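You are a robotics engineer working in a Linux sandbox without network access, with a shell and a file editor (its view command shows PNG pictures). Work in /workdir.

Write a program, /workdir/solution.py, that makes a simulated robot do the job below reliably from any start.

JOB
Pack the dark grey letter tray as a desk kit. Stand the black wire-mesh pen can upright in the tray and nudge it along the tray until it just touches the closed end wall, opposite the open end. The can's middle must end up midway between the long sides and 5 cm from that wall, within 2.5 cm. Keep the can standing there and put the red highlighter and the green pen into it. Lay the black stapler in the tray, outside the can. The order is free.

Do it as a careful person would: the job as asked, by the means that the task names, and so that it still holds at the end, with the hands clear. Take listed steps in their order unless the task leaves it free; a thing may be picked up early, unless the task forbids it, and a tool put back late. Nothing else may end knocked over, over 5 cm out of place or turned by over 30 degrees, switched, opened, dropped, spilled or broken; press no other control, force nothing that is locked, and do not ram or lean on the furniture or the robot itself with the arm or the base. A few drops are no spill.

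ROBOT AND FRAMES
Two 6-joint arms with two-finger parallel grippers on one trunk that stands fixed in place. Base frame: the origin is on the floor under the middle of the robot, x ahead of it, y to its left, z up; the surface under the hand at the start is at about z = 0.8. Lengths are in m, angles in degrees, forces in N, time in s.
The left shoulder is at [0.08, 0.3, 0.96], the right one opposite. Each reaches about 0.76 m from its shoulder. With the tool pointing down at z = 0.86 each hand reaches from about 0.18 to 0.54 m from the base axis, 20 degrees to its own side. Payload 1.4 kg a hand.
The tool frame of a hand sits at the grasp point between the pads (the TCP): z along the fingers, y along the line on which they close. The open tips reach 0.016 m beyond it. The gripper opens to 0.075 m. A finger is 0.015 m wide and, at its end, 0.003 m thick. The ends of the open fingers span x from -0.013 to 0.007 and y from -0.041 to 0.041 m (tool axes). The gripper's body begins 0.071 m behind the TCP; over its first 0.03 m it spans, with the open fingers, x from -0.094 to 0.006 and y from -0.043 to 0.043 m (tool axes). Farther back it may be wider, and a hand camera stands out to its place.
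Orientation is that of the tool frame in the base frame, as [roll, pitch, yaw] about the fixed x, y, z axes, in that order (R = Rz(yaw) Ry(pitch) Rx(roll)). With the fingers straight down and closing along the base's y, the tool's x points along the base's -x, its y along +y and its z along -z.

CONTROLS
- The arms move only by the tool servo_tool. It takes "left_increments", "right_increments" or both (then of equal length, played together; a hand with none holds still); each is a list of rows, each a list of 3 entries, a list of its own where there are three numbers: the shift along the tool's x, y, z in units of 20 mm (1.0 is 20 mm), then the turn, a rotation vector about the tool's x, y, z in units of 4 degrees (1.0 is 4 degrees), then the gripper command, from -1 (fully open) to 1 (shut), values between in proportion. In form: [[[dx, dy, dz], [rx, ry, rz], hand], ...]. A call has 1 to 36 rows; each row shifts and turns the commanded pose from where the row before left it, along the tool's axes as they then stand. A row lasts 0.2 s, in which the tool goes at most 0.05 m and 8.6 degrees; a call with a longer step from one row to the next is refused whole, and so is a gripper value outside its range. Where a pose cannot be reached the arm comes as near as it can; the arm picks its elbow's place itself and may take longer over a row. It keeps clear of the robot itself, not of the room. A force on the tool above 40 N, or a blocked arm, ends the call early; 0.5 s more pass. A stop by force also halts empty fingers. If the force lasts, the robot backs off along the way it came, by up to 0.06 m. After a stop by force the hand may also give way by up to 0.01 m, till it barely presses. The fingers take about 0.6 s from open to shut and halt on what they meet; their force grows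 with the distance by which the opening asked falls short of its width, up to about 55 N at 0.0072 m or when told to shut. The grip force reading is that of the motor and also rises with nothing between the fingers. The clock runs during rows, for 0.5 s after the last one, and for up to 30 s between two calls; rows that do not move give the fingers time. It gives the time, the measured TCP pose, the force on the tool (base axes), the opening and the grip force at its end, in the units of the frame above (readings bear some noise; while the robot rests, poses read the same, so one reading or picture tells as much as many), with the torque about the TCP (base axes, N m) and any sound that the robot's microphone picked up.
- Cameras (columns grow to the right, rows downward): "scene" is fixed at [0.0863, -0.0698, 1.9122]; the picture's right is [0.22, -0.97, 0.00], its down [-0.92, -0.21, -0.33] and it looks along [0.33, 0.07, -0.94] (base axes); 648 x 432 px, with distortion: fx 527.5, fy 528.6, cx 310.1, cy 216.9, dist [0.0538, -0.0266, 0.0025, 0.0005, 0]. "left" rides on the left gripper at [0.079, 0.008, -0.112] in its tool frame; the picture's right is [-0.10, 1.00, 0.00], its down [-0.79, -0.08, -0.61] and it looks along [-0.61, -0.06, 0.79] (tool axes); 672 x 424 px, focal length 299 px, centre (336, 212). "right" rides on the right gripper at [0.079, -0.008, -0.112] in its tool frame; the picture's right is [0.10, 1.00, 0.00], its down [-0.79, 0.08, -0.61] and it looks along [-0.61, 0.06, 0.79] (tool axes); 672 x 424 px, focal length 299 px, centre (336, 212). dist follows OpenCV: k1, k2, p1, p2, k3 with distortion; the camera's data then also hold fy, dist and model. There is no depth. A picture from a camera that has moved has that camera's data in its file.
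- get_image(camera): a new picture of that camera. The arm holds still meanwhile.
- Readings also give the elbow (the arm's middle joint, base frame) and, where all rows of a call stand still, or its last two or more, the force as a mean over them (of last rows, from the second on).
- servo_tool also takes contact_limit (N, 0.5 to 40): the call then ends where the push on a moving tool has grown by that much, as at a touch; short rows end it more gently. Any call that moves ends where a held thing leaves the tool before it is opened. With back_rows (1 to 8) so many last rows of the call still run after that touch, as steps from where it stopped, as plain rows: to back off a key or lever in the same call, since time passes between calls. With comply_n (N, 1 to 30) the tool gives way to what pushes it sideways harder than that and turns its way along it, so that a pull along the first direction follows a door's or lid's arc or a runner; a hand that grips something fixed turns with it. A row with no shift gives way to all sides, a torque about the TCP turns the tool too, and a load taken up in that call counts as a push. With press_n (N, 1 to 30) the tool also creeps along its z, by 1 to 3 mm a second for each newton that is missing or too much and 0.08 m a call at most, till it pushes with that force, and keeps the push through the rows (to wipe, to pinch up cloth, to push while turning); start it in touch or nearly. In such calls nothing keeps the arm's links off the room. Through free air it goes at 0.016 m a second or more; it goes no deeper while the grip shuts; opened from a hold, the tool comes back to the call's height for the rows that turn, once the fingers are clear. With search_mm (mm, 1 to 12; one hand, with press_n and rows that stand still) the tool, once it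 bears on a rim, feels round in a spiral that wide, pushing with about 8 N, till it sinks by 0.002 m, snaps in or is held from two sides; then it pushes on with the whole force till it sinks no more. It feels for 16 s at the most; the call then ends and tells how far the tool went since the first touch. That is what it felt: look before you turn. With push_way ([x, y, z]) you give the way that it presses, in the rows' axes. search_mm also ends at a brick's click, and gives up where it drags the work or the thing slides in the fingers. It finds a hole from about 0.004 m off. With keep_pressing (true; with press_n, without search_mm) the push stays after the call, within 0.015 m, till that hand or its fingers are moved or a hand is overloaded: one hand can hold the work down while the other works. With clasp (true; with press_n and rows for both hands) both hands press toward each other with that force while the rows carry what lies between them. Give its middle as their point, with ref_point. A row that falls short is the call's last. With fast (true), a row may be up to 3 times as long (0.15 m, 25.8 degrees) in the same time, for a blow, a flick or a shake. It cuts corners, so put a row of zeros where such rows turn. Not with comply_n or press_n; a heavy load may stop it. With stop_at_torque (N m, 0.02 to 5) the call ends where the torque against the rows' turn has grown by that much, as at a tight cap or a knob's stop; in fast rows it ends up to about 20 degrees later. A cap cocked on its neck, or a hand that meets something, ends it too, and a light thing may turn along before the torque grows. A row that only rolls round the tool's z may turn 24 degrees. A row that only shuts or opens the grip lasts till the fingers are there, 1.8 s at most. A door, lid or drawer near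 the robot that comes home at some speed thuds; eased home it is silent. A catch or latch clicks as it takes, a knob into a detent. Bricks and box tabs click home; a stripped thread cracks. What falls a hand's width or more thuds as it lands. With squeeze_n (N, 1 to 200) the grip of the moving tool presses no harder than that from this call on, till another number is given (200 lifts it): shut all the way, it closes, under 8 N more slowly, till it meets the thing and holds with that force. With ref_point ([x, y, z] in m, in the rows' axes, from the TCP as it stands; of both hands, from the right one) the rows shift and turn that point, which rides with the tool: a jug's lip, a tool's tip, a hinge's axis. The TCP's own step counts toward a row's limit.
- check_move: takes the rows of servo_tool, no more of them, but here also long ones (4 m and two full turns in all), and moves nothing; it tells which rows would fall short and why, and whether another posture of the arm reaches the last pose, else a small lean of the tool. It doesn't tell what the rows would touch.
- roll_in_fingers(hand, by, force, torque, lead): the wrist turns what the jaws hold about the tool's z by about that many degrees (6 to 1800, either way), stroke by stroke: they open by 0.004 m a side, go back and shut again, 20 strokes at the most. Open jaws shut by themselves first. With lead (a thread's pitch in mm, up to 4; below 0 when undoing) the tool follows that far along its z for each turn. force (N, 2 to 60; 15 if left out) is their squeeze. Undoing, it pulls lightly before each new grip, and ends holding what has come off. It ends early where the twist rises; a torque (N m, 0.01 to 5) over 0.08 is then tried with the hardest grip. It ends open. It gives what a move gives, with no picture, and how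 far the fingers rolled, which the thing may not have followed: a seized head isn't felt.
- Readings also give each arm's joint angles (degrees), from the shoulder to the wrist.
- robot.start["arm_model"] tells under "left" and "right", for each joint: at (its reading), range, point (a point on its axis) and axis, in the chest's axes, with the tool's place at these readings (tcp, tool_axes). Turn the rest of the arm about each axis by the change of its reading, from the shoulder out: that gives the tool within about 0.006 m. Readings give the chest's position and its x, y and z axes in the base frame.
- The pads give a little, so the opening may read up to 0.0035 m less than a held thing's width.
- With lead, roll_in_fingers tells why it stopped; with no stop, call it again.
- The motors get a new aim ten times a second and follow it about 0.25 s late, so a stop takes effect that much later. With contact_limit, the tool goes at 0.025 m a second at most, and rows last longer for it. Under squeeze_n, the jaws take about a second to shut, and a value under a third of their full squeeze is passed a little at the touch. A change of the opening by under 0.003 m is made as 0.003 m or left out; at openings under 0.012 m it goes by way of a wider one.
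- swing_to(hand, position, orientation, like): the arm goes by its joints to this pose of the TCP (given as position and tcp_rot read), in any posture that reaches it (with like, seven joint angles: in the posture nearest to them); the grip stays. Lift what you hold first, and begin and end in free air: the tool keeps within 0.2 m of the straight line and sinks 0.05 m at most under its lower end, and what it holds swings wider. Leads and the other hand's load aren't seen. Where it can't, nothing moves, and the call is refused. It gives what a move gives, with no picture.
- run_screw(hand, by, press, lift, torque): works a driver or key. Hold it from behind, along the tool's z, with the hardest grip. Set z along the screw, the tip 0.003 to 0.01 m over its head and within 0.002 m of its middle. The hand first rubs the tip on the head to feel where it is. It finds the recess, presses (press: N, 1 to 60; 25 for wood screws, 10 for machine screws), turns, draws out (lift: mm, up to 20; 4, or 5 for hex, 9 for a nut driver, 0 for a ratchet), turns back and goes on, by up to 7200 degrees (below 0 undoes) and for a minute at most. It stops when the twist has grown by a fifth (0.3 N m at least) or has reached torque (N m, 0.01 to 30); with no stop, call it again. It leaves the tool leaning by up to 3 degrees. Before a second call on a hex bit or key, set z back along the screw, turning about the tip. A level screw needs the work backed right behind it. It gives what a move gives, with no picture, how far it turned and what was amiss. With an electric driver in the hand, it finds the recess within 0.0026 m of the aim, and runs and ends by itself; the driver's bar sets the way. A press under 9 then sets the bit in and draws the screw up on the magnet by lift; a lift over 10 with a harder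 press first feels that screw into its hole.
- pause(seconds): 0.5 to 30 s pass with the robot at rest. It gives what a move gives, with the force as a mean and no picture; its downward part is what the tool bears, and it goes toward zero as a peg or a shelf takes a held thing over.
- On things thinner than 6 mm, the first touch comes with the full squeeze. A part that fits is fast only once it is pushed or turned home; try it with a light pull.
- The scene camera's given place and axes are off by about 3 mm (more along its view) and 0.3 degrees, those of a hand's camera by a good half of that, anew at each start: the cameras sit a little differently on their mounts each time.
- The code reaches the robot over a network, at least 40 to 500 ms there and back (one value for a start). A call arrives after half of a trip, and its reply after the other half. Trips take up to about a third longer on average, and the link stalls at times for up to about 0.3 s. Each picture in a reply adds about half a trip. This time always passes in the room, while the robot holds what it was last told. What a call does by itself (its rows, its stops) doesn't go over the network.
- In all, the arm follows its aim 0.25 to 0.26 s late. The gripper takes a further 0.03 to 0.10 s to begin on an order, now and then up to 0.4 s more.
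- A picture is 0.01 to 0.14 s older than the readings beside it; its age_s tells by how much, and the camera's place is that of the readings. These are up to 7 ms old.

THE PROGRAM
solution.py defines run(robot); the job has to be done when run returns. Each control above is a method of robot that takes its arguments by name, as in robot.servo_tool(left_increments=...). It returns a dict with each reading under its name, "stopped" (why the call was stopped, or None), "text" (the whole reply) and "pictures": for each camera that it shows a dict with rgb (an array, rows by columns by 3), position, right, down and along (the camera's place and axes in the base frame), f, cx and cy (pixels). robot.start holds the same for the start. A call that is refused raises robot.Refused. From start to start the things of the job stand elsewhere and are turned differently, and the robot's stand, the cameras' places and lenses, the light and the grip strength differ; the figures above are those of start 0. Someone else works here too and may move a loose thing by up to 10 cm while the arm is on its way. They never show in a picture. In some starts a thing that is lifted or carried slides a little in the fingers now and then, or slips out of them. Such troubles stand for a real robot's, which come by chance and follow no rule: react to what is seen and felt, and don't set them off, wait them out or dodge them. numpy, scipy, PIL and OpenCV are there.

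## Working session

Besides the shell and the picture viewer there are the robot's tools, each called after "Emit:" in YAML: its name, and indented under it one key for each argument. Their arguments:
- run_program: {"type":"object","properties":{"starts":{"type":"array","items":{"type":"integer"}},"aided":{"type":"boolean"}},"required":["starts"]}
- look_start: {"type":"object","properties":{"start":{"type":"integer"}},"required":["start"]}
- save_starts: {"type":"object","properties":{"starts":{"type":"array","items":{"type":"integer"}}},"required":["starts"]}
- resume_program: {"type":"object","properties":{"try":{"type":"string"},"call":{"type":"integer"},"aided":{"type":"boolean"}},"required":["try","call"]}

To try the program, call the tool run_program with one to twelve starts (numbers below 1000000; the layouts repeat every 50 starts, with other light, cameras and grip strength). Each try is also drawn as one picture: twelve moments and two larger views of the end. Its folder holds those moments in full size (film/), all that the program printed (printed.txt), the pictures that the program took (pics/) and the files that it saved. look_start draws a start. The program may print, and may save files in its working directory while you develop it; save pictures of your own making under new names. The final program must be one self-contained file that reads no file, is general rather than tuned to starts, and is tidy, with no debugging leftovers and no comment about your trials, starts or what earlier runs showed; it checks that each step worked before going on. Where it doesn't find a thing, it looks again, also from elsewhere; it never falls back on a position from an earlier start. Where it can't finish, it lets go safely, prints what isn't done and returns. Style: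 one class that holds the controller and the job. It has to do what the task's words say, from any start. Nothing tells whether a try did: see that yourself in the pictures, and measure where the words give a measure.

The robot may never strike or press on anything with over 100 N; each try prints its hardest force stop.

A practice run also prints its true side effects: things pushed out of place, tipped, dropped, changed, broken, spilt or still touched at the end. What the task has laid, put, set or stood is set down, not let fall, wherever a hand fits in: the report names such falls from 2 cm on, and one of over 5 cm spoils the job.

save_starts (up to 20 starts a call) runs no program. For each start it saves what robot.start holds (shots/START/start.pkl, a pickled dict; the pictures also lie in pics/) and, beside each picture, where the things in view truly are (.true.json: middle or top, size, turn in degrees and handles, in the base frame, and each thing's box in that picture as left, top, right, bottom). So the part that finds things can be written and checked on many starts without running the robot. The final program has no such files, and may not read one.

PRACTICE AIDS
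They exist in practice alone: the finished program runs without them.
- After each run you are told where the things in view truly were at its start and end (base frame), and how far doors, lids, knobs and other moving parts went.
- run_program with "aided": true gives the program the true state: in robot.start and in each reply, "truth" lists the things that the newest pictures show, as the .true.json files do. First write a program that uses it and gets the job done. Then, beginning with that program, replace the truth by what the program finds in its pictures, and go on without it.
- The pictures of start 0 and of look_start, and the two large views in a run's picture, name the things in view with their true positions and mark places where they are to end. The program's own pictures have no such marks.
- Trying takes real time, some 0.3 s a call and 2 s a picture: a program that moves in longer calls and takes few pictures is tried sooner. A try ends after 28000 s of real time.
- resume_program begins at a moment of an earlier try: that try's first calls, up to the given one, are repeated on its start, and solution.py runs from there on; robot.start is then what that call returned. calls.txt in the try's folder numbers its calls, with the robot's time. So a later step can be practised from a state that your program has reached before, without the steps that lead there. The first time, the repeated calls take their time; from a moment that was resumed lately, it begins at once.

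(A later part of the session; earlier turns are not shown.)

```bash
cd /workdir && cat src/b_motion.py
```

```text
    # ------------------------------------------------------------------ kinematics

    def make_arm(self, name, side):
        """An arm's measures and running state. `offset` is its true angles less its read ones."""
        points = np.array(self.robot.start['arm_model'][name]['point'])
        arm = Record(name=name, side=side, root=self.robot.start['chest position'] + points[0] * [1, 1, 0],
                     upper=norm(points[3] - points[2]), fore=norm(points[4] - points[3]),
                     offset=np.zeros(6), doubt=np.diag(OFFSET_SPREAD ** 2), sighted=None,
                     slack=np.zeros(6), lag=np.zeros(6), width=FULL_OPENING, load=None, spots=np.zeros((0, 5)),
                     rest=np.array([55. * side, -20, 110, 60, 0, 0]))
        arm.aim = self.read_tool(arm)
        arm.angles = self.measure(arm)
        return arm

    def read_tool(self, arm):
        return pose(*self.reading[arm.name + '_position'], *self.reading[arm.name + '_tcp_rot'][::-1])

    def measure(self, arm):
        """The arm's true angles by the last reading."""
        return self.inverse(arm, self.read_tool(arm)) + arm.offset

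    @staticmethod
    def chain(arm, angles):
        """The shoulder, the elbow, the wrist's pitch joint and the wrist's centre."""
        azimuth, shoulder, elbow, pitch = np.radians(np.moveaxis(angles, -1, 0)[:4])
        slopes = [np.pi / 2 + 0 * shoulder, shoulder, shoulder + elbow - np.radians(ELBOW_STRAIGHT),
                  shoulder + elbow + pitch]
        links = [length * np.stack([np.sin(slope) * np.cos(azimuth), np.sin(slope) * np.sin(azimuth), np.cos(slope)], -1)
                 for length, slope in zip((SHOULDER_AHEAD, arm.upper, arm.fore, WRIST_LENGTH), slopes)]
        return arm.root + np.cumsum(links, 0)

    def forward(self, arm, angles):
        azimuth, shoulder, elbow, pitch, swing, roll = np.moveaxis(angles, -1, 0)
        wrist = pose(*np.moveaxis(self.chain(arm, angles)[-1], -1, 0), azimuth, shoulder + elbow + pitch - 180, swing)
        return wrist @ DOWN @ pose(yaw=roll) @ pose(*WRIST_TO_TCP)

    @staticmethod
    def solve(arm, tools):
        """The angles for tool poses, and the leeway: the degrees left to a joint's end or the mm left to full stretch."""
        axes = tools[..., :3, :3]
        wrist = spot(tools) - axes @ WRIST_TO_TCP - arm.root
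        azimuth = np.arctan2(wrist[..., 1], wrist[..., 0])
        cos, sin = np.cos(azimuth), np.sin(azimuth)
        along = axes[..., 2]
        tilt = np.arctan2(along[..., 0] * cos + along[..., 1] * sin, -along[..., 2])
        swing = np.arcsin(np.clip(along[..., 1] * cos - along[..., 0] * sin, -1, 1))
        back = -np.stack([np.cos(tilt) * cos, np.cos(tilt) * sin, np.sin(tilt)], -1)
        roll = np.arctan2(-(back * axes[..., 1]).sum(-1), (back * axes[..., 0]).sum(-1))
        out = norm(wrist[..., :2], axis=-1) - SHOULDER_AHEAD - WRIST_LENGTH * np.sin(tilt)
        up = wrist[..., 2] + WRIST_LENGTH * np.cos(tilt)
        stretch = (out ** 2 + up ** 2 - arm.upper ** 2 - arm.fore ** 2) / (2 * arm.upper * arm.fore)
        bend = np.maximum(np.arccos(np.clip(stretch, -1, 1)), np.radians(LEAST_BEND))
        shoulder = np.arctan2(out, up) - np.arctan2(arm.fore * np.sin(bend), arm.upper + arm.fore * np.cos(bend))
        elbow = bend + np.radians(ELBOW_STRAIGHT)
        angles = np.degrees(np.stack([azimuth, shoulder, elbow, np.pi - tilt - shoulder - elbow, swing, roll], -1))
        room = np.minimum(angles - np.maximum(arm.offset, 0) - LOWEST, HIGHEST + np.minimum(arm.offset, 0) - angles)
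        return angles, np.minimum(room.min(-1), 1000 * (arm.upper + arm.fore - np.hypot(out, up)) - 2.5)

    def inverse(self, arm, tools):
        return self.solve(arm, tools)[0]

    def leeway(self, arm, tools):
        return self.solve(arm, tools)[1]

    # ------------------------------------------------------------------ motion

    def command(self, arm, aims, **options):
        """Plays a row to each of the commanded poses, with the arm's present opening; raises if they are cut short."""
        grip = float(np.clip(1 - 2 * arm.width / FULL_OPENING, -1, 1))
        for first in range(0, len(aims), 36):
            poses = np.array([arm.aim] + aims[first:first + 36])
            steps = inv(poses[:-1]) @ poses[1:]
            turns = np.degrees(Rotation.from_matrix(steps[:, :3, :3]).as_rotvec())
            rows = [[list(step / 0.02), list(turn / 4), grip] for step, turn in zip(spot(steps), turns)]
            self.reading = self.robot.servo_tool(**{arm.name + '_increments': rows}, **options)
            stop, tool = self.reading['stopped'], self.read_tool(arm)
            beyond = re.search(arm.name + r' hand out of reach\D*(\d+)', self.reading['text'])
            arm.aim = poses[min(int(beyond[1]), len(rows)) if beyond else -1]
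            if stop or norm(spot(arm.aim) - spot(tool)) > 0.08:
                arm.aim = tool
                if arm.load and 'left the tool' in str(stop):
                    self.unload(arm)
                raise RuntimeError('the %s arm was stopped: %s' % (arm.name, str(stop or 'it fell behind')[:120]))
            if beyond:
                raise RuntimeError('the %s arm came to the end of its reach' % arm.name)

    @staticmethod
    def rows_between(start, end):
        """The poses of as few equal rows as may lead from one pose to another."""
        step = inv(start) @ end
        turn = Rotation.from_matrix(step[:3, :3]).as_rotvec()
        count = int(max(norm(spot(step)) / 0.048, np.degrees(norm(turn)) / 8.3)) + 1
        shares = np.arange(1, count + 1)[:, None] / count
        parts = shift(shares * spot(step))
        parts[:, :3, :3] = Rotation.from_rotvec(shares * turn).as_matrix()
        return list(start @ parts)

    def follow(self, arm, path, pace, touching=False):
        """Moves along a path of true angles, leading each joint by its dead band and by how it lagged last time."""
        path = np.vstack([arm.angles, np.clip(path, LOWEST + arm.offset, HIGHEST + arm.offset)])
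        tools = self.forward(arm, path)
        steps = inv(tools[:-1]) @ tools[1:]
        turns = np.degrees(Rotation.from_matrix(steps[:, :3, :3]).magnitude())
        progress = np.r_[0, np.cumsum(np.maximum(norm(spot(steps), axis=1) / pace, turns / 5) + 1e-9)]
        share = np.linspace(0, 1, int(1.2 * progress[-1]) + 3)[1:]
        eased = (share - 0.1 * np.sin(2 * np.pi * share)) * progress[-1]
        aims = [arm.aim]
        for angles in np.stack([np.interp(eased, progress, joint) for joint in path.T], -1):
            arm.slack = np.clip(arm.slack + (angles - arm.angles) / 0.12, -1, 1)
            arm.lag = arm.lag * np.exp(-norm((angles - arm.angles) * POSTURE_WEIGHTS) / 120)
            arm.angles = angles
            dead_band = np.array([0.2, np.interp(angles[1], [-20, 60], [0.35, 0.95]), 0.45, 0.4, 0.2, 0.15])
            led = np.clip(angles - arm.offset + arm.lag + dead_band * arm.slack, LOWEST - 1, HIGHEST + 1)
            aims += self.rows_between(aims[-1], self.forward(arm, self.inverse(arm, self.forward(arm, led))))
        self.command(arm, aims[1:])
        if not touching:
            found = self.measure(arm)
            arm.lag, arm.angles = np.clip(arm.lag + arm.angles - found, -4, 4), found

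    def slide(self, arm, tools, pace=0.012, touching=False):
        """Moves through tool poses that lie close together, fading out how far the hand is off the first."""
        path = self.inverse(arm, tools)
        self.follow(arm, path + np.outer(np.linspace(1, 0, len(path)), arm.angles - path[0]), pace, touching)

    def travel(self, arm, goal):
        """Goes to the given angles by the clearest of a number of paths: raised, swung early or late, or bowed."""
        span = goal - arm.angles
        share = np.linspace(0, 1, int(np.abs(span * POSTURE_WEIGHTS).max() / 1.5) + 12)
        ends = self.clearance(arm, np.array([arm.angles, goal]))
        allowed = np.minimum(0.035, np.minimum(ends[0] + 0.15 * share, ends[1] + 0.15 * (1 - share)))
        shapes = np.outer([0, 2, 4, 7, 10, 14, 20], [0, -1, 0, 0.5, 0, 0, 0])
        options = []
        for spread in (0.5, 1, 1, 0.6, 0.4, 0.3, 0):
            bows, delays = shapes[:, :6], shapes[:, 6].clip(-0.9, 0.9)
            warp = np.multiply.outer(np.outer(delays, np.minimum(share, 1 - share)), [-1, 1, 1, 1, 1, 1])
            bow = np.minimum(1, 1.5 * np.sin(np.pi * share))[:, None] * bows[:, None]
            paths = np.clip(arm.angles + (share[:, None] + warp) * span + bow, LOWEST + arm.offset, HIGHEST + arm.offset)
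            lack = (allowed - self.clearance(arm, paths.reshape(-1, 6)).reshape(len(shapes), -1)).max(1)
            options += zip(np.maximum(lack, 0) / 0.001 + norm(bows, axis=1) / 5 + np.abs(delays), lack, paths, shapes)
            _, lack, path, shape = min(options, key=lambda option: option[0])
            if lack < 0.004:
                break
            shapes = self.random.normal(shape, spread * np.array([8, 10, 14, 12, 6, 0, 0.7]), (50, 7))
        if lack > 0.02:
            raise RuntimeError('no clear way for the %s arm' % arm.name)
        self.follow(arm, path, 0.02 if arm.load else 0.03)

    def jaws(self, arm, width, **options):
        """Sets the opening and returns what it reads then."""
        arm.width = width
        self.command(arm, [arm.aim] * 2, **options)
        return self.reading[arm.name + '_opening']

    def ascent(self, arm, tools, way, give, shares):
        """Poses along `way` from the tools; `give` leans and draws in the far end so that it stays in reach."""
        shares = np.reshape(shares, (-1,) + (1,) * (tools.ndim - 2))
        pivot = shift(spot(tools)) @ pose(yaw=bearing(spot(tools) - arm.root))
        lean = pose(x=-0.0015 * give * shares ** 2, pitch=-give * shares ** 2)
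        return shift(shares[..., None] * way) @ pivot @ lean @ inv(pivot) @ tools

    def way_out(self, arm, tool, way):
        """The straightest reachable run of poses from the tool pose along `way`."""
        runs = [self.ascent(arm, tool, np.asarray(way), give, np.linspace(0, 1, 16)) for give in (0, 3, 6, 10, 15, 22, 30)]
        return max(runs, key=lambda run: np.minimum(self.leeway(arm, run), 3).sum())

    def withdraw(self, arm, way):
        self.slide(arm, self.way_out(arm, self.forward(arm, arm.angles), way), 0.015)

    def rise(self, arm):
        """Lifts the fingers and their load above the things on the table."""
        tool = self.forward(arm, arm.angles)
        lowest = spot(tool)[2] - FINGERTIP
        if arm.load:
            lowest = min(lowest, apply(tool @ inv(arm.load.grasp), self.balls(arm.load.name)[0])[:, 2].min())
        if lowest < TABLE + 0.115:
            self.withdraw(arm, [0, 0, TABLE + 0.14 - lowest])

    def park(self, arm):
        """Folds the arm away to its side."""
        if np.abs(arm.angles - arm.rest).max() > 10:
            self.rise(arm)
            self.travel(arm, arm.rest)

    # ------------------------------------------------------------------ room and clearance

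    @staticmethod
    def finger_points(widths, count):
        """Points on the edges and backs of both fingers, in the tool frame, for each opening."""
        depth = FINGERTIP - 0.068 * np.linspace(0, 1, count) ** 1.3
        stations = [-0.052, -0.04, -0.018, FINGERTIP]
        slant = np.interp(depth, stations, [-0.094, -0.065, -0.04, -0.006])
        thick = np.interp(depth, stations, [0.027, 0.027, 0.011, 0.003])
        finger = np.vstack([np.c_[0.006 + across * (slant - 0.006), out * thick, depth]
                            for across, out in ((0, 0), (0, 1), (0.5, 1), (1, 0.7), (1, 0))])
        finger = finger + np.multiply.outer(widths, [0, 0.5, 0])[..., None, :]
        return np.concatenate([finger, finger * [1, -1, 1]], -2)

    def arm_parts(self, arm, angles):
        """Groups of balls (centres, radius) that cover the arm up to the roots of the fingers."""
        tools, (shoulder, elbow, wrist, centre) = self.forward(arm, angles), self.chain(arm, angles)
        share = np.linspace(0, 1, 5)[:, None]
        body = np.stack(grid([-0.076, -0.044, -0.012], [-0.028, 0, 0.028], [-0.078]), -1)
        return [(apply(tools, body), 0.023),
                (apply(tools, [[-0.0445, 0, -0.11], [-0.0445, 0, -0.14]]), 0.035),
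                (apply(tools, [[x, 0.008 * arm.side, -0.118] for x in (0, 0.017, 0.034, 0.051, 0.068)]), 0.009),
                (apply(tools, [[0.085, 0.008 * arm.side, -0.118]]), 0.018)] + [
            (start[..., None, :] + share * (end - start)[..., None, :], 0.045)
            for start, end in ((centre, wrist), (wrist, elbow), (elbow, shoulder))]

    @staticmethod
    def balls(name):
        """Centres and radius of balls that stand for a carried thing."""
        if name == 'can':
            return np.vstack([circle(CAN_RADIUS - 0.004, z, 14) for z in (0.004, 0.05, CAN_HEIGHT - 0.004)]), 0.004
        length, width, height = SIZES[name]
        x, z = grid(np.linspace(width - length, length - width, 12) / 2, np.unique([width / 2, height - width / 2]))
        return np.c_[x, 0 * x, z], width / 2

    def free_room(self):
        """How far the room reaches left, right and back: over the tray, past where things first lay, up to strays."""
        reaches = [[0.15, 0.15, 0.7]]
        for frames, margin in ((self.first_places, 0.06), (self.things, -0.02)):
            for name, frame in frames.items():
                points = apply(frame, TRAY_CORNERS) if name == 'tray' else spot(frame)[None]
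                reaches += list(points[:, [1, 1, 0]] * [1, -1, 1] + margin * (name != 'tray'))
        return np.max(reaches, 0) * [1, -1, 1]

    def obstacles(self):
        """Boxes (name, frame, half size): the things, the robot's stand, and the sides where other gear may stand."""
        boxes = []

        def add(name, frame, low, high):
            boxes.append((name, frame @ shift(np.add(low, high) / 2), np.abs(np.subtract(high, low)) / 2))

        add('stand', np.eye(4), (-0.3, -0.42, 0), (0.14, 0.42, 0.895))
        add('stand', np.eye(4), (-0.1, -0.06, 0), (0.06, 0.06, 2))
        for name, frame in self.things.items():
            if name in SIZES and not (name in PENS and name in self.done):
                add(name, frame, np.multiply(SIZES[name], [-0.5, -0.5, 0]), np.multiply(SIZES[name], [0.5, 0.5, 1]))
        if 'tray' in self.things:
            tray, (x, y), (inner_x, inner_y) = self.things['tray'], TRAY_OUTSIDE, TRAY_INSIDE
            add('floor', tray, (-x, -y, 0), (x, y, TRAY_FLOOR))
            add('tray', tray, (inner_x, -y, 0), (x, y, TRAY_HEIGHT))
            add('tray', tray, (-x, -y, 0), (-inner_x, y, 0.024))
            for side in (-1, 1):
                add('tray', tray, (-x, side * inner_y, 0), (x, side * y, TRAY_HEIGHT))
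                add('tray', tray, (-x, side * (y - 0.035), 0), (-inner_x, side * y, TRAY_HEIGHT))
        left, right, back = self.free_room()
        add('gear', np.eye(4), (0.48, max(left + 0.03, 0.3), 0), (2, 2, 2))
        add('gear', np.eye(4), (0.68, left + 0.02, 0), (2, 2, TABLE + 0.2))
        add('gear', np.eye(4), (0.56, -2, 0), (2, right - 0.04, TABLE + 0.13))
        add('gear', np.eye(4), (back + 0.05, -2, 0), (2, 2, 2))
        return boxes

    def distance(self, points, skip=()):
        """The distance of points from everything on the table and from the table itself."""
        points = points.astype(np.float32)
        gap = points[..., 2] - (-1 if 'table' in skip else TABLE)
        for name, frame, half in self.obstacles():
            if name not in skip:
                beyond = np.abs(apply(inv(frame).astype(np.float32), points)) - half.astype(np.float32)
                outside = np.maximum(beyond, 0) ** 2
                inside = np.minimum(np.maximum(np.maximum(beyond[..., 0], beyond[..., 1]), beyond[..., 2]), 0)
                gap = np.minimum(gap, np.sqrt(outside[..., 0] + outside[..., 1] + outside[..., 2]) + inside)
        if 'can' in self.things and 'can' not in skip:
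            x, y, z = np.moveaxis(apply(inv(self.things['can']), points), -1, 0)
            aside = np.hypot(x, y) - CAN_RADIUS + 0.0015
            aside = np.where(z < CAN_FLOOR, np.maximum(aside, 0), np.abs(aside))
            above = np.maximum(np.abs(z - CAN_HEIGHT / 2) - CAN_HEIGHT / 2, 0)
            gap = np.minimum(gap, np.hypot(aside, above) - 0.0015)
            if self.done & set(PENS) and 'pens' not in skip:
                gap = np.minimum(gap, np.hypot(aside, np.maximum(z - CAN_HEIGHT - 0.025, 0)) - 0.015)
        return gap

    def clearance(self, arm, angles, width=None, load=None, touch=()):
        """The least gap around the arm and its load. The fingers and the load may meet what `touch` names."""
        load = load or arm.load
        held = (load.name,) if load else ()
        tools = self.forward(arm, angles)
        fingers = apply(tools, self.finger_points(arm.width if width is None else width, 8))
        gap = self.distance(fingers, held + touch).min(-1)
        parts = self.arm_parts(arm, angles)
        centres = np.concatenate([part for part, _ in parts], -2)[..., :-2, :]
        radii = np.concatenate([np.full(part.shape[-2], radius) for part, radius in parts])[:-2]
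        other = next(other for other in self.arms if other is not arm)
        around = np.minimum(self.distance(centres, held), np.hypot(
            np.maximum(self.from_clutter(centres), 0), np.maximum(centres[..., 2] - TABLE - 0.03, 0)))
        around = np.minimum(around, norm(centres - self.chain(other, other.angles)[-1], axis=-1) - 0.17)
        around = np.minimum(around, norm(centres - arm.root, axis=-1) - 0.06)
        gap = np.minimum(gap, (around - radii).min(-1))
        if load:
            centres, radius = self.balls(load.name)
            gap = np.minimum(gap, self.distance(apply(tools @ inv(load.grasp), centres), held + touch).min(-1) - radius)
        return gap

    def rate(self, arm, tools, width, touch, name=None, grasps=None, way=(0, 0, 0.08)):
        """The cost of working at each tool pose (over UNFIT where it can't be done), with `name` held by `grasps`."""
        shape = tools.shape[:-2]
        tools = tools.reshape(-1, 4, 4)
        way = np.broadcast_to(way, shape + (3,)).reshape(-1, 3)
        angles, room = self.solve(arm, tools)
        cost = np.full(len(tools), np.inf)
        for chunk in np.array_split(np.flatnonzero(room > 0), np.count_nonzero(room > 0) // 1000 + 1):
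            if not len(chunk):
                continue
            above = np.max([np.minimum(self.leeway(arm, self.ascent(arm, tools[chunk], way[chunk], give, 1.)[0]), 5)
                            - give / 2 for give in (0, 6, 15)], 0)
            load = name and Record(name=name, grasp=np.broadcast_to(grasps, shape + (4, 4)).reshape(-1, 4, 4)[chunk])
            gap = self.clearance(arm, angles[chunk], np.broadcast_to(width, shape).ravel()[chunk], load, touch)
            strain = (np.maximum(1 - room[chunk] / 12, 0) ** 2 + np.maximum(1 - above / 5, 0) ** 2 / 4
                      + (angles[chunk, 4] / 100) ** 2 + (angles[chunk, 5] / 250) ** 2)
            squeeze = 5 * np.maximum(1 - gap / 0.024, 0) ** 2 + 2000 * np.maximum(0.004 - gap, 0)
            cost[chunk] = np.where(above > -10, strain + squeeze, np.inf)
        return cost.reshape(shape)
```

```bash
cd /workdir && cat src/c_vision.py
```

```text
    # ------------------------------------------------------------------ pictures

    @staticmethod
    def make_outlines():
        """Each thing's outline as probes: a cross-section, the edge's direction, the thickness behind it, a colour."""
        def section(x, radius, height):
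            return circle(radius, x, 20)[:, [2, 0, 1]] + [0, 0, height]

        def rod(first, last, count, radius, colour):
            return [(section(x, radius, radius), [way, 0, 0], radius, colour)
                    for x in np.linspace(first, last, count) for way in (-1, 1)]

        def ends(first, last, radius, height, colour):
            return [(section(x, radius, height), [0, way, 0], 0.02, colour) for x, way in ((first, -1), (last, 1))] * 3

        length, width = TRAY_OUTSIDE - 0.001
        walls = ([(x, side * width, -side, 0) for side in (-1, 1) for x in np.linspace(-0.15, 0.15, 12)]
                 + [(length, y, 0, 1) for y in np.linspace(-0.105, 0.105, 10)] + [(-length, y, 0, -1) for y in (-0.108, 0.108)])
        tray = [([[x, y, TRAY_HEIGHT], point], [a, b, 0], 0.05, DARK) for x, y, a, b in walls
                for point in ([x, y, TRAY_HEIGHT], [x - 0.006 * b, y + 0.006 * a, 0])]
        tray += [([[0.006 - length, y, 0], [0.005 - length, y, 0.02]], [0, -1, 0], 0.05, DARK) for y in np.linspace(-0.075, 0.075, 18)]
        can = []
        for x, y, _ in circle(1, 0, 24):
            rim = [[r * x, r * y, z] for r in (0.037, CAN_RADIUS) for z in (0.092, CAN_HEIGHT)]
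            base = [[r * x, r * y, z] for r in (-CAN_RADIUS, CAN_RADIUS) for z in (0, 0.007)]
            can += [(rim, [-y, x, 0], 0.002, BLACK), (rim, [y, -x, 0], 0.002, BLACK), (base, [-y, x, 0], 0.02, BLACK)]
        stapler = []
        for x in np.linspace(-0.06, 0.06, 12):
            top, half = 0.0578 - 0.125 * x - 1.36 * x ** 2, 0.018 - 0.36 * x ** 2
            cut = ((0.0195, 0.002), (half, top - 0.011), (half - 0.0025, top - 0.007), (0.004, top))
            stapler += [([[x, side * y, z] for side in (-1, 1) for y, z in cut], [way, 0, 0], 0.019, BLACK) for way in (-1, 1)]
        for way, cut in ((-1, ((0.0755, 0.002), (0.07, 0.047), (0.0646, 0.055))), (1, ((0.075, 0.002), (0.073, 0.032), (0.067, 0.042)))):
            stapler += [(np.resize([[way * x, y, z] for x, z in cut], (8, 3)), [0, way, 0], 0.03, BLACK)
                        for y in (-0.008, -0.003, 0.003, 0.008)]
        highlighter = (rod(-0.046, 0.01, 9, 0.0078, RED) + rod(0.023, 0.054, 5, 0.0083, RED)
                       + ends(-0.054, 0.06, 0.0056, 0.008, RED) + ends(0.018, 0.0145, 0, 0.015, RED))
        pen = (rod(-0.052, -0.019, 6, 0.0045, GREEN) + rod(-0.006, 0.018, 5, 0.0048, GREEN) + rod(0.029, 0.05, 4, 0.005, BLACK)
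               + ends(-0.06, 0.022, 0.0035, 0.005, GREEN))
        probes = dict(tray=tray, can=can, stapler=stapler, highlighter=highlighter, pen=pen)
        return {name: Record(**dict(zip(('points', 'along', 'depth', 'colour'), map(np.array, zip(*rows)))))
                for name, rows in probes.items()}

    def white(self, camera):
        """The colour that the pale table top has in a camera."""
        rgb = self.robot.start['pictures'][camera]['rgb'].reshape(-1, 3).astype(np.float32)
        pale = rgb[np.ptp(rgb, axis=1) <= 0.2 * rgb.mean(1)]
        return np.median(pale[pale.mean(1) >= np.percentile(pale.mean(1), 60)], 0)

    def look(self, arm=None):
        """A view from the scene camera or from a hand: its true pose, three colour maps and what the robot hides."""
        camera = arm.name if arm else 'scene'
        picture = self.robot.get_image(camera=camera)['pictures'][camera]
        rgb, focal, centre = picture['rgb'].astype(np.float32), picture['f'], (picture['cx'], picture['cy'])
        if 'dist' in picture:
            lens, ideal = [np.array([[focal, 0, centre[0]], [0, fy, centre[1]], [0, 0, 1]]) for fy in (picture.get('fy', focal), focal)]
            maps = cv2.initUndistortRectifyMap(lens, np.array(picture['dist'], float), None, ideal, rgb.shape[1::-1], cv2.CV_32FC1)
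            rgb = cv2.remap(rgb, *maps, cv2.INTER_CUBIC, borderMode=cv2.BORDER_REPLICATE).clip(0, 255)
        rgb = cv2.GaussianBlur(rgb, (0, 0), 0.6) / self.white(camera)
        red, green, blue = np.moveaxis(rgb + 0.03, 2, 0)
        given = shift(picture['position'])
        given[:3, :3] = np.transpose([picture['right'], picture['down'], picture['along']])
        light = np.minimum(rgb.mean(2), 0.8) + 0.03
        bluish = np.clip((cv2.GaussianBlur(2 * blue / (red + green), (0, 0), 0.8) - 1.025) / 0.07, 0, 1)
        view = Record(close=bool(arm), focal=focal, centre=np.array(centre), pose=given, blurred={}, maps=np.array([
            light, light + (0.83 - light) * bluish, np.minimum(np.maximum(green, blue) / red, 0.95),
            np.minimum(np.maximum(red, blue) / green, 0.97) ** 2], np.float32))
        if arm:
            view.angles, view.mount = self.measure(arm) - arm.offset, inv(self.read_tool(arm)) @ given
            view.pose = self.camera_pose(arm, view, arm.offset)
        view.hidden = self.robot_mask(view)
        return view

    def camera_pose(self, arm, view, offset):
        return self.forward(arm, view.angles + offset) @ view.mount

    @staticmethod
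    def project(view, points, camera=None):
        """Pixels of points; those behind the camera land far outside the picture."""
        points = np.asarray(points, float)
        local = apply(inv(view.pose if camera is None else camera), points.reshape(-1, 3)).reshape(points.shape)
        return local[..., :2] / np.maximum(local[..., 2:], 1e-3) * view.focal + view.centre

    def paint(self, view, mask, centres, radius):
        """Marks the hull of some balls in a mask."""
        around = circle(radius, 0, 8) @ view.pose[:3, :3].T
        centres = centres[apply(inv(view.pose), centres)[:, 2] > 0.02]
        if len(centres):
            pixels = self.project(view, centres[:, None] + around).reshape(-1, 2)
            cv2.fillConvexPoly(mask, cv2.convexHull(pixels.clip(-9000, 9000).astype(np.int32)), 1)

    def robot_mask(self, view):
        mask = np.zeros(view.maps.shape[1:], np.uint8)
        for arm in self.arms:
            angles = self.measure(arm)
            tool = self.forward(arm, angles)
            own = norm(spot(view.pose) - spot(tool)) < 0.16
            parts = self.arm_parts(arm, angles)[:1 if own else None]
            fingers = apply(tool, self.finger_points(self.reading[arm.name + '_opening'], 8))
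            for centres, radius in parts + [(finger, 0) for finger in np.split(fingers, 2)]:
                self.paint(view, mask, centres, radius + (0.004 if own else 0.012))
            if arm.load:
                centres, radius = self.balls(arm.load.name)
                self.paint(view, mask, apply(tool @ inv(arm.load.grasp), centres), radius + 0.006)
        return mask

    # ------------------------------------------------------------------ finding things

    @staticmethod
    def trace(view, outline, frames, cameras=None):
        """For things at the frames: each probe's pixel, its outward normal, its depth and its outermost point."""
        local = (inv(view.pose if cameras is None else cameras) @ frames).astype(np.float32)
        points = apply(local, outline.points.reshape(-1, 3).astype(np.float32)).reshape((-1,) + outline.points.shape)
        depth = np.maximum(points[..., 2], 0.01)
        x, y = points[..., 0] / depth, points[..., 1] / depth
        along = outline.along.astype(np.float32) @ np.swapaxes(local[:, :3, :3], 1, 2)
        normal = np.stack([y[..., 0] * along[..., 2] - along[..., 1], along[..., 0] - x[..., 0] * along[..., 2]], -1)
        normal /= norm(normal, axis=-1, keepdims=True) + 1e-6
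        outermost = (x * normal[..., :1] + y * normal[..., 1:]).argmax(-1)[..., None]
        pixels = np.concatenate([np.take_along_axis(axis, outermost, -1) for axis in (x, y)], -1)
        return pixels * view.focal + view.centre, normal, depth[..., 0], outline.points[np.arange(x.shape[1]), outermost[..., 0]]

    @staticmethod
    def sample(view, pixels, colour, blur=0):
        """Map values at pixels; not a number where the robot hides them or the picture ends."""
        if blur not in view.blurred:
            maps = np.array([cv2.GaussianBlur(layer, (0, 0), blur) if blur else layer for layer in view.maps])
            maps[:, view.hidden > 0] = maps[:, 0] = maps[:, -1] = np.nan
            view.blurred[blur] = maps.reshape(-1, maps.shape[2])
        rows = view.maps.shape[1]
        x, y = pixels[..., 0].clip(-9, 9000), pixels[..., 1].clip(0, rows - 1) + colour * rows
        return cv2.remap(view.blurred[blur], x.astype(np.float32), y.astype(np.float32), cv2.INTER_LINEAR, borderValue=np.nan)

    def screened(self, eye, name, points):
        """Which points of a thing the tray's walls or the can hide from a camera at `eye`."""
        line = eye - points
        hidden = np.zeros(line.shape[:-1], bool)
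        resting = self.resting()

        def up_to(height):
            return line * np.clip((TABLE + height - points[..., 2:]) / np.maximum(line[..., 2:], 1e-3), 0, 1)

        if name != 'tray' and 'tray' in resting:
            start, end = [apply(inv(resting['tray']), point)[..., :2] for point in (points, points + up_to(TRAY_HEIGHT))]
            inside = (np.abs(start) < TRAY_OUTSIDE).all(-1)
            hidden = (inside != (np.abs(end) < TRAY_OUTSIDE).all(-1)) & ~(inside & (end[..., 0] < -TRAY_OUTSIDE[0]))
        if name != 'can' and 'can' in resting and upright(resting['can']):
            middle, way = (spot(resting['can']) - points)[..., :2], up_to(CAN_HEIGHT)[..., :2]
            share = np.clip((middle * way).sum(-1) / ((way * way).sum(-1) + 1e-9), 0, 1)
            hidden |= (norm(middle - share[..., None] * way, axis=-1) < CAN_RADIUS) & (points[..., 2] < TABLE + CAN_HEIGHT)
        return hidden

    def match(self, view, name, frames, gap, cameras=None):
        """How well the thing's outline fits at each frame (0 to 1), looking `gap` pixels to both sides, and the share seen."""
        outline = self.outlines[name]
        pixels, normal, depth, points = self.trace(view, outline, frames, cameras)
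        blur = round(gap / 3, 1) if gap > 2 else 0
        inward = np.minimum(gap, outline.depth * view.focal / depth)[..., None]
        outer = self.sample(view, pixels + gap * normal, outline.colour, blur)
        inner = self.sample(view, pixels - inward * normal, outline.colour, blur)
        contrast = np.clip(1.5 * (outer - inner) / np.maximum(outer, inner), -0.3, 1)
        seen = np.isfinite(contrast) & ~self.screened(spot(view.pose), name, apply(frames, points))
        return np.where(seen, contrast, 0.2).mean(1), seen.mean(1)

    def judge(self, view, name, frame, gap):
        """A fit: its frame, how well all of the outline and the part in view fit, and whether that will do."""
        (whole,), (seen,) = self.match(view, name, frame[None], gap)
        score = (whole - 0.2 * (1 - seen)) / max(seen, 0.01)
        return Record(frame=frame, whole=whole, score=score, seen=seen, sure=score > LOOKS[name].sure and seen > 0.12)

    def climb(self, score, spread, gaps, count=120, rounds=5):
        """Maximises score(changes, gap) over changes of about `spread`, from coarse gaps to fine ones."""
        best, scatter = np.zeros(len(spread)), np.diag(np.square(spread))
        for gap in np.repeat(gaps, rounds):
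            tries = self.random.multivariate_normal(best, scatter, count, method='eigh')
            tries[0] = best
            elite = tries[np.argsort(-score(tries, gap))[:count // 6]]
            scatter = 0.3 * scatter + 0.7 * (elite - best).T @ (elite - best) / len(elite)
            best = np.average(elite, 0, np.arange(len(elite), 0, -1))
        return best

    def refine(self, view, name, frame, reach, turn, pull=0.002):
        """The best fit within about `reach` and `turn` of a frame."""
        scale = view.focal / norm(spot(frame) - spot(view.pose))
        fine = max(1.5, 0.0015 * scale)
        spread = np.array([reach, reach, 1e-6, 1e-6 if name == 'can' and upright(frame) else turn])

        def score(changes, gap):
            return self.match(view, name, displaced(frame, changes), gap)[0] - pull * ((changes / spread) ** 2).sum(1)

        best = self.climb(score, spread, np.geomspace(max(fine, 0.9 * reach * scale), fine, 3))
        return self.judge(view, name, displaced(frame, best), fine)

    def search(self, view, name, middle=WORKPLACE, reach=0.5, fallen=False):
        """The best few fits of a thing around a place. A wide search skips the places that lack its colour."""
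        look = FALLEN_CAN if fallen else LOOKS[name]
        steps = np.arange(-reach, reach, look.step)
        cells = np.stack(np.meshgrid(middle[0] + steps, middle[1] + steps, [TABLE], indexing='ij'), -1)[:, :, 0]
        cells[..., 2] += TRAY_FLOOR * (name != 'tray') * self.in_tray(cells)
        value = self.sample(view, self.project(view, cells + [0, 0, look.height]), look.colour)
        kernel = cv2.getStructuringElement(cv2.MORPH_ELLIPSE, (2 * int(look.core / look.step) + 1,) * 2)
        likely = cv2.filter2D((value < look.level).astype(np.float32), -1, kernel / kernel.sum()) > look.fill
        cells = cells[(likely | (reach <= NEAR)) & (cells[..., 0] > 0.18)]
        if not len(cells):
            return []
        index, yaw = grid(np.arange(len(cells)), np.arange(0., 360, look.turn))
        frames = pose(*cells[index].T, yaw) @ (LYING if fallen else np.eye(4))
        gap = max(2, 0.9 * look.step * view.focal / norm(spot(frames).mean(0) - spot(view.pose)))
        score = np.concatenate([self.match(view, name, part, gap)[0] for part in np.array_split(frames, len(frames) // 2000 + 1)])
        fits = []
        while len(fits) < 5 and score.max() > -1:
            best = frames[score.argmax()]
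            fits.append(self.refine(view, name, best, look.step, look.turn / 2, 0))
            for seen in (best, fits[-1].frame):
                alike = (frames[:, :3, :3] * seen[:3, :3]).sum((1, 2)) > 2.6
                score[alike & (norm(spot(frames) - spot(seen), axis=1) < 0.03)] = -1
        return sorted(fits, key=lambda fit: -fit.whole)

    def find_in_can(self, view, name):
        """The fit of a pen that stands in the can, scored by the share of its coloured part that shows, or None."""
        length, width, _ = SIZES[name]
        radius = (CAN_BORE - width / 2) * self.random.uniform(0, 1, (2, 4000)) ** 0.3
        turn = self.random.uniform(0, 2 * np.pi, (2, 4000))
        foot, rim = np.stack([radius * np.cos(turn), radius * np.sin(turn), 0 * turn + [[CAN_FLOOR], [CAN_HEIGHT]]], -1)
        axis = (rim - foot) / norm(rim - foot, axis=1, keepdims=True)
        along = axis * self.random.choice([-1, 1], (4000, 1))
        frames = (self.things['can'] @ shift(foot + length / 2 * axis)
                  @ pose(yaw=bearing(along), pitch=-np.degrees(np.arcsin(along[:, 2]))) @ pose(z=-width / 2))
        points = np.linspace([-0.055, 0, width / 2], [0.055 if name == 'highlighter' else 0.02, 0, width / 2], 20)
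        value = self.sample(view, self.project(view, apply(frames, points)), LOOKS[name].colour)
        score = np.clip(np.nan_to_num(LOOKS[name].level + 0.15 - value) / 0.25, 0, 1).mean(1)
        return Record(frame=frames[score.argmax()], score=score.max()) if score.max() > 0.3 else None

    def face_mouth(self, view, fit):
        """The fit of a fallen can, turned end for end if a close view shows the solid bottom at the other end."""
        turned = self.refine(view, 'can', fit.frame @ inv(LYING) @ pose(yaw=180) @ LYING, 0.003, 2)
        disc = np.vstack([circle(radius, 0, 12) for radius in (0.012, 0.02, 0.028)])
        bottom, mouth = self.sample(view, self.project(view, apply(np.array([fit.frame, turned.frame]), disc)), BLACK)
        darker = np.nan_to_num(mouth - bottom).mean()
        return fit if fit.score + darker > turned.score else turned

    def find_resting(self, view, name, middle, reach, wrong):
        """The best fit of a thing on the table or in the tray, the more like its last pose the better, or None."""
        known = self.things.get(name)
        origin, leash = (WORKPLACE, 0.35) if known is None else (ground(name, known), 0.12)

        def away(fit, place):
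            return norm((ground(name, fit.frame) - place)[:2])

        def bonus(fit):
            alike = 1 if known is None else fit.frame[:3, 0] @ known[:3, 0]
            if fit.seen < 0.3 or name == 'tray' and alike < 0.5 or any(away(fit, place) < 0.02 for place in wrong):
                return -1
            stayed = (away(fit, origin) < 0.01) * (0.04 + 0.06 * (alike > 0.98))
            return stayed - 1.5 * max(away(fit, origin) - leash, 0) - 0.04 * (not upright(fit.frame))

        def worth(fit):
            shaded = name in PENS and self.in_tray(spot(fit.frame))
            return min(fit.score + 0.08 * shaded, fit.whole + 0.15) + bonus(fit)

        fits = self.search(view, name, middle, reach)
        if known is not None:
            fits += self.search(view, name, origin, NEAR) + [self.refine(view, name, known, 0.005, 3)]
        settled = [worth(fit) for fit in fits if known is None or away(fit, origin) < 0.01]
        if name == 'can' and max(settled, default=0) < LOOKS[name].found + 0.1 * (known is not None):
            fits += self.search(view, name, middle, min(reach, 0.35), fallen=True)
        fits = [fit for fit in fits if worth(fit) > LOOKS[name].found]
        best = max(fits, key=(lambda fit: fit.whole + bonus(fit)) if name in PENS else worth, default=None)
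        return self.face_mouth(view, best) if best and view.close and name == 'can' and not upright(best.frame) else best

    def locate(self, view, name, middle=WORKPLACE, reach=0.5, wrong=()):
        """Looks for a thing in a view, but not at the `wrong` places, and notes where it is. Returns whether it was found."""
        inside = None
        if name in SIZES and 'can' in self.done:
            inside = self.find_in_can(view, name) if view.close and name in PENS else None
            view = Record(**{**vars(view), 'blurred': {}, 'hidden': view.hidden.copy()})
            top = circle(0.06, 0.135, 12) if name in PENS else circle(CAN_RADIUS, CAN_HEIGHT, 12)
            self.paint(view, view.hidden, apply(self.things['can'], np.vstack([circle(CAN_RADIUS, 0, 12), top])), 0.004)
        fit = self.find_resting(view, name, middle, reach, wrong) or inside
        if not fit:
            return False
        if name == 'tray':
            for other, frame in self.things.items():
                if other != name and self.in_tray(spot(frame)):
                    self.things[other] = fit.frame @ inv(self.things[name]) @ frame
        self.things[name] = fit.frame
        if fit is inside:
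            self.done.add(name)
        elif name in PENS:
            self.done.discard(name)
        return True

    def map_clutter(self, view):
        """Notes how far each table cell is from anything dark or coloured that is not one of the job's things."""
        ours = np.zeros_like(view.hidden)
        for name, frame in self.things.items():
            centres, radius = (TRAY_CORNERS, 0) if name == 'tray' else self.balls(name)
            self.paint(view, ours, apply(frame, centres), radius + 0.012)
        cells = np.stack(np.meshgrid(np.arange(120) / 100, np.arange(-70, 70) / 100, [TABLE + 0.01], indexing='ij'), -1)[:, :, 0]
        pixels = self.project(view, cells)
        dark, red, green = [self.sample(view, pixels, colour) for colour in (DARK, RED, GREEN)]
        other = ~((dark > 0.5) & (red > 0.8) & (green > 0.75)) & (cells[..., 0] > self.front - 0.03)
        other &= cv2.remap(ours, *np.moveaxis(pixels, -1, 0).astype(np.float32), cv2.INTER_NEAREST) == 0
        other = cv2.morphologyEx(other.astype(np.uint8), cv2.MORPH_OPEN, np.ones((2, 2), np.uint8))
        self.clutter = cv2.distanceTransform(1 - other, cv2.DIST_L2, 5) / 100

    def from_clutter(self, points):
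        """The level distance of points from the clutter."""
        cell = np.clip(np.round(points[..., :2] * 100).astype(int) + [0, 70], 0, np.subtract(self.clutter.shape, 1))
        return self.clutter[cell[..., 0], cell[..., 1]] - 0.005

    # ------------------------------------------------------------------ hand cameras

    def landmarks(self, name):
        """Some points on a thing's outline."""
        return apply(self.things[name], self.outlines[name].points[::4, 1])

    def viewpoint(self, arm, name, points, near=None):
        """A free posture, close to `near`, with a good view of a thing's points and of some of the tray."""
        view, middle = self.look(arm), np.mean(points, 0)
        leash = 40
        if near is None:
            near, leash = np.array([bearing(middle - arm.root), 25, 70, 45, 0, 0]), 150
        spread = np.outer(self.random.choice([0.25, 0.5, 1, 2], 8000), [8, 14, 18, 22, 14, 20])
        angles = np.vstack([near, self.random.normal(near, spread)]).clip(LOWEST, HIGHEST)
        tools = self.forward(arm, angles)
        cameras = tools @ view.mount
        view.hidden = cv2.dilate(np.pad(view.hidden[1:-1, 1:-1], 1, constant_values=1), np.ones((31, 31)))

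        def share(name, points):
            local = apply(inv(cameras), points)
            pixels = local[..., :2] / np.maximum(local[..., 2:], 1e-3) * view.focal + view.centre
            seen = np.isfinite(self.sample(view, pixels, DARK))
            return (seen & ~self.screened(spot(cameras)[:, None], name, points)).mean(1)

        shown, line = share(name, points), spot(cameras) - middle
        distance = norm(line, axis=1)
        steepness = line[:, 2] / distance
        cost = norm((angles - near) * POSTURE_WEIGHTS, axis=1) / leash + distance / 0.3
        cost += 4 * np.maximum(0.55 - steepness, 0) - steepness - 4 * shown
        if 'tray' in self.things:
            cost -= 2.5 * np.minimum(share('tray', self.landmarks('tray')), 0.4)
        if name == 'can' and name in self.things and not upright(self.things[name]):
            cost -= 3 * np.minimum(np.abs(line @ self.things[name][:3, 2]) / distance, 0.6)
        if arm.load and arm.load.name not in PENS:
            cost += 3 * norm(tools[:, 2, :3] - tools[0, 2, :3], axis=1)
        high = spot(tools)[:, 2] > min(spot(tools[0])[2] - 0.001, TABLE + 0.14)
        good = np.flatnonzero(high & (self.leeway(arm, tools) > 2) & (shown > 0.1))
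        good = good[np.argsort(cost[good])[:1000]]
        gap = self.clearance(arm, angles[good])
        if not np.any(gap > 0.02):
            raise RuntimeError('the %s hand has no place to look from' % arm.name)
        return angles[good[np.argmin(cost[good] + 40 * np.maximum(0.04 - gap, 0) + 100 * (gap <= 0.02))]]

    def show(self, arm, name, near=None):
        """Shows a thing to the hand camera and sights it. Returns the view."""
        self.travel(arm, self.viewpoint(arm, name, self.landmarks(name), near))
        return self.sight(arm, name)

    def find_edges(self, view, name, frame):
        """The outline's points that lie near a clear edge, their normals and where along these the edge is."""
        outline = self.outlines[name]
        pixels, normal, _, points = [part[0] for part in self.trace(view, outline, frame[None])]
        steps = np.arange(-5, 5.1, 0.5)
        profile = self.sample(view, pixels[:, None] + steps[:, None] * normal[:, None], outline.colour[:, None])
        rise = profile[:, 4:] - profile[:, :-4]
        good = np.isfinite(rise).all(1) & (np.nan_to_num(rise).max(1) > 0.1) & ~self.screened(spot(view.pose), name, apply(frame, points))
        weight = np.maximum(rise[good] - 0.6 * rise[good].max(1, keepdims=True), 0)
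        return points[good], normal[good], (pixels * normal).sum(1)[good] + weight @ steps[2:-2] / weight.sum(1)

    def misses(self, view, edges, frame, camera=None):
        """How far a thing at a frame misses the edges found, with far misses counting less."""
        points, normal, found = edges
        miss = (self.project(view, apply(frame, points), camera) * normal).sum(1) - found
        return miss / (1 + (miss / 2) ** 2) ** 0.35 / 2.5

    def sight(self, arm, target, alone=False):
        """Corrects the arm's offsets and the things' places by a hand's view. Returns the view with each thing's fit.

        The offsets drift with the posture, so the doubt about them grows on the way from one sighting to the next.
        """
        view = self.look(arm)
        away = 0 if arm.sighted is None else norm((view.angles - arm.sighted) * POSTURE_WEIGHTS)
        root = np.linalg.cholesky(arm.doubt + np.diag(OFFSET_DRIFT ** 2) * min(0.1 + away / 50, 2))
        frames = {name: frame for name, frame in self.resting().items()
                  if (name == target or not alone) and self.match(view, name, frame[None], 2)[1] > 0.1}

        def camera(scaled):
            return self.camera_pose(arm, view, arm.offset + scaled @ root.T)

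        def score(scaled, gap):
            cameras = camera(scaled)
            return sum(self.match(view, name, frame[None], gap, cameras)[0] * (1 if name in (target, 'tray') else 0.4)
                       for name, frame in frames.items()) - 0.004 * (scaled ** 2).sum(1)

        tries = np.array([self.climb(score, np.full(6, size), gaps, 200, 5)
                          for size, gaps in ((1.5, (24, 12, 6, 3)), (1, (16, 8, 4, 2.5)), (0.7, (8, 5, 3, 2.5)))])
        scaled = tries[score(tries, 3).argmax()]
        view.pose = camera(scaled)
        view.fits = {name: self.refine(view, name, frame, 0.002, 1, 0.01) for name, frame in frames.items()}
        edges = {name: self.find_edges(view, name, fit.frame) for name, fit in view.fits.items() if fit.sure}
        if sum(len(points) for points, _, _ in edges.values()) < 12:
            view.pose = camera(np.zeros(6))
            return view

        def places(values):
            return {name: displaced(frames[name], change * [0.002, 0.002, 0.0007, 0.3 if name == 'tray' else 1.5])
                    for name, change in zip(edges, values[6:].reshape(-1, 4))}

        def errors(values):
            eye = camera(values[:6])
            return np.concatenate([values] + [self.misses(view, edges[name], frame, eye)
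                                              for name, frame in places(values).items()])

        best = least_squares(errors, np.r_[scaled, np.zeros(4 * len(edges))], max_nfev=20)
        for name, frame in places(best.x).items():
            self.things[name] = pose(z=frames[name][2, 3] - frame[2, 3]) @ frame
        arm.offset, arm.angles = arm.offset + root @ best.x[:6], arm.angles + root @ best.x[:6]
        arm.doubt, arm.sighted = root @ inv(best.jac.T @ best.jac)[:6, :6] @ root.T, view.angles
        view.pose = camera(np.zeros(6))
        return view

    def sight_load(self, arm):
        """Raises if the load is gone. Returns how far it has moved in the fingers, which only a can shows clearly."""
        load = arm.load
        if self.reading[arm.name + '_opening'] < load.hold.span[0]:
            raise RuntimeError('the %s is not in the fingers' % load.name)
        if load.hold is not HOLDS['can']:
            return 0
        arm.load = None
        view = self.look(arm)
        arm.load = load
        tool = self.forward(arm, self.measure(arm))

        def frames(scaled):
            return tool @ pose(*(scaled * [0.004, 0.001, 0.003, 2, 7, 4]).T) @ inv(load.planned)

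        def score(scaled, gap):
            return self.match(view, 'can', frames(scaled), gap)[0] - 0.004 * (scaled ** 2).sum(1)

        tries = np.array([self.climb(score, np.ones(6), gaps, 200) for gaps in ((30, 14, 7, 4), (14, 8, 5, 4))])
        scaled = tries[score(tries, 4).argmax()]
        fit, believed = self.judge(view, 'can', frames(scaled), 4), tool @ inv(load.grasp)
        if not fit.sure:
            raise RuntimeError('the can is not in the fingers')
        if fit.score < self.judge(view, 'can', believed, 4).score + 0.06:
            return 0
        edges = self.find_edges(view, 'can', fit.frame)
        best = least_squares(lambda values: np.r_[values, 5 * self.misses(view, edges, frames(values))], scaled)
        load.grasp = inv(frames(best.x)) @ tool
        return norm(np.subtract(*apply(np.array([frames(best.x), believed]), self.balls('can')[0])), axis=1).max()

    def resting(self):
        """The things that rest on the table or on the tray's floor."""
        away = [arm.load.name for arm in self.arms if arm.load] + [name for name in PENS if name in self.done]
        return {name: frame for name, frame in self.things.items() if name not in away}
```

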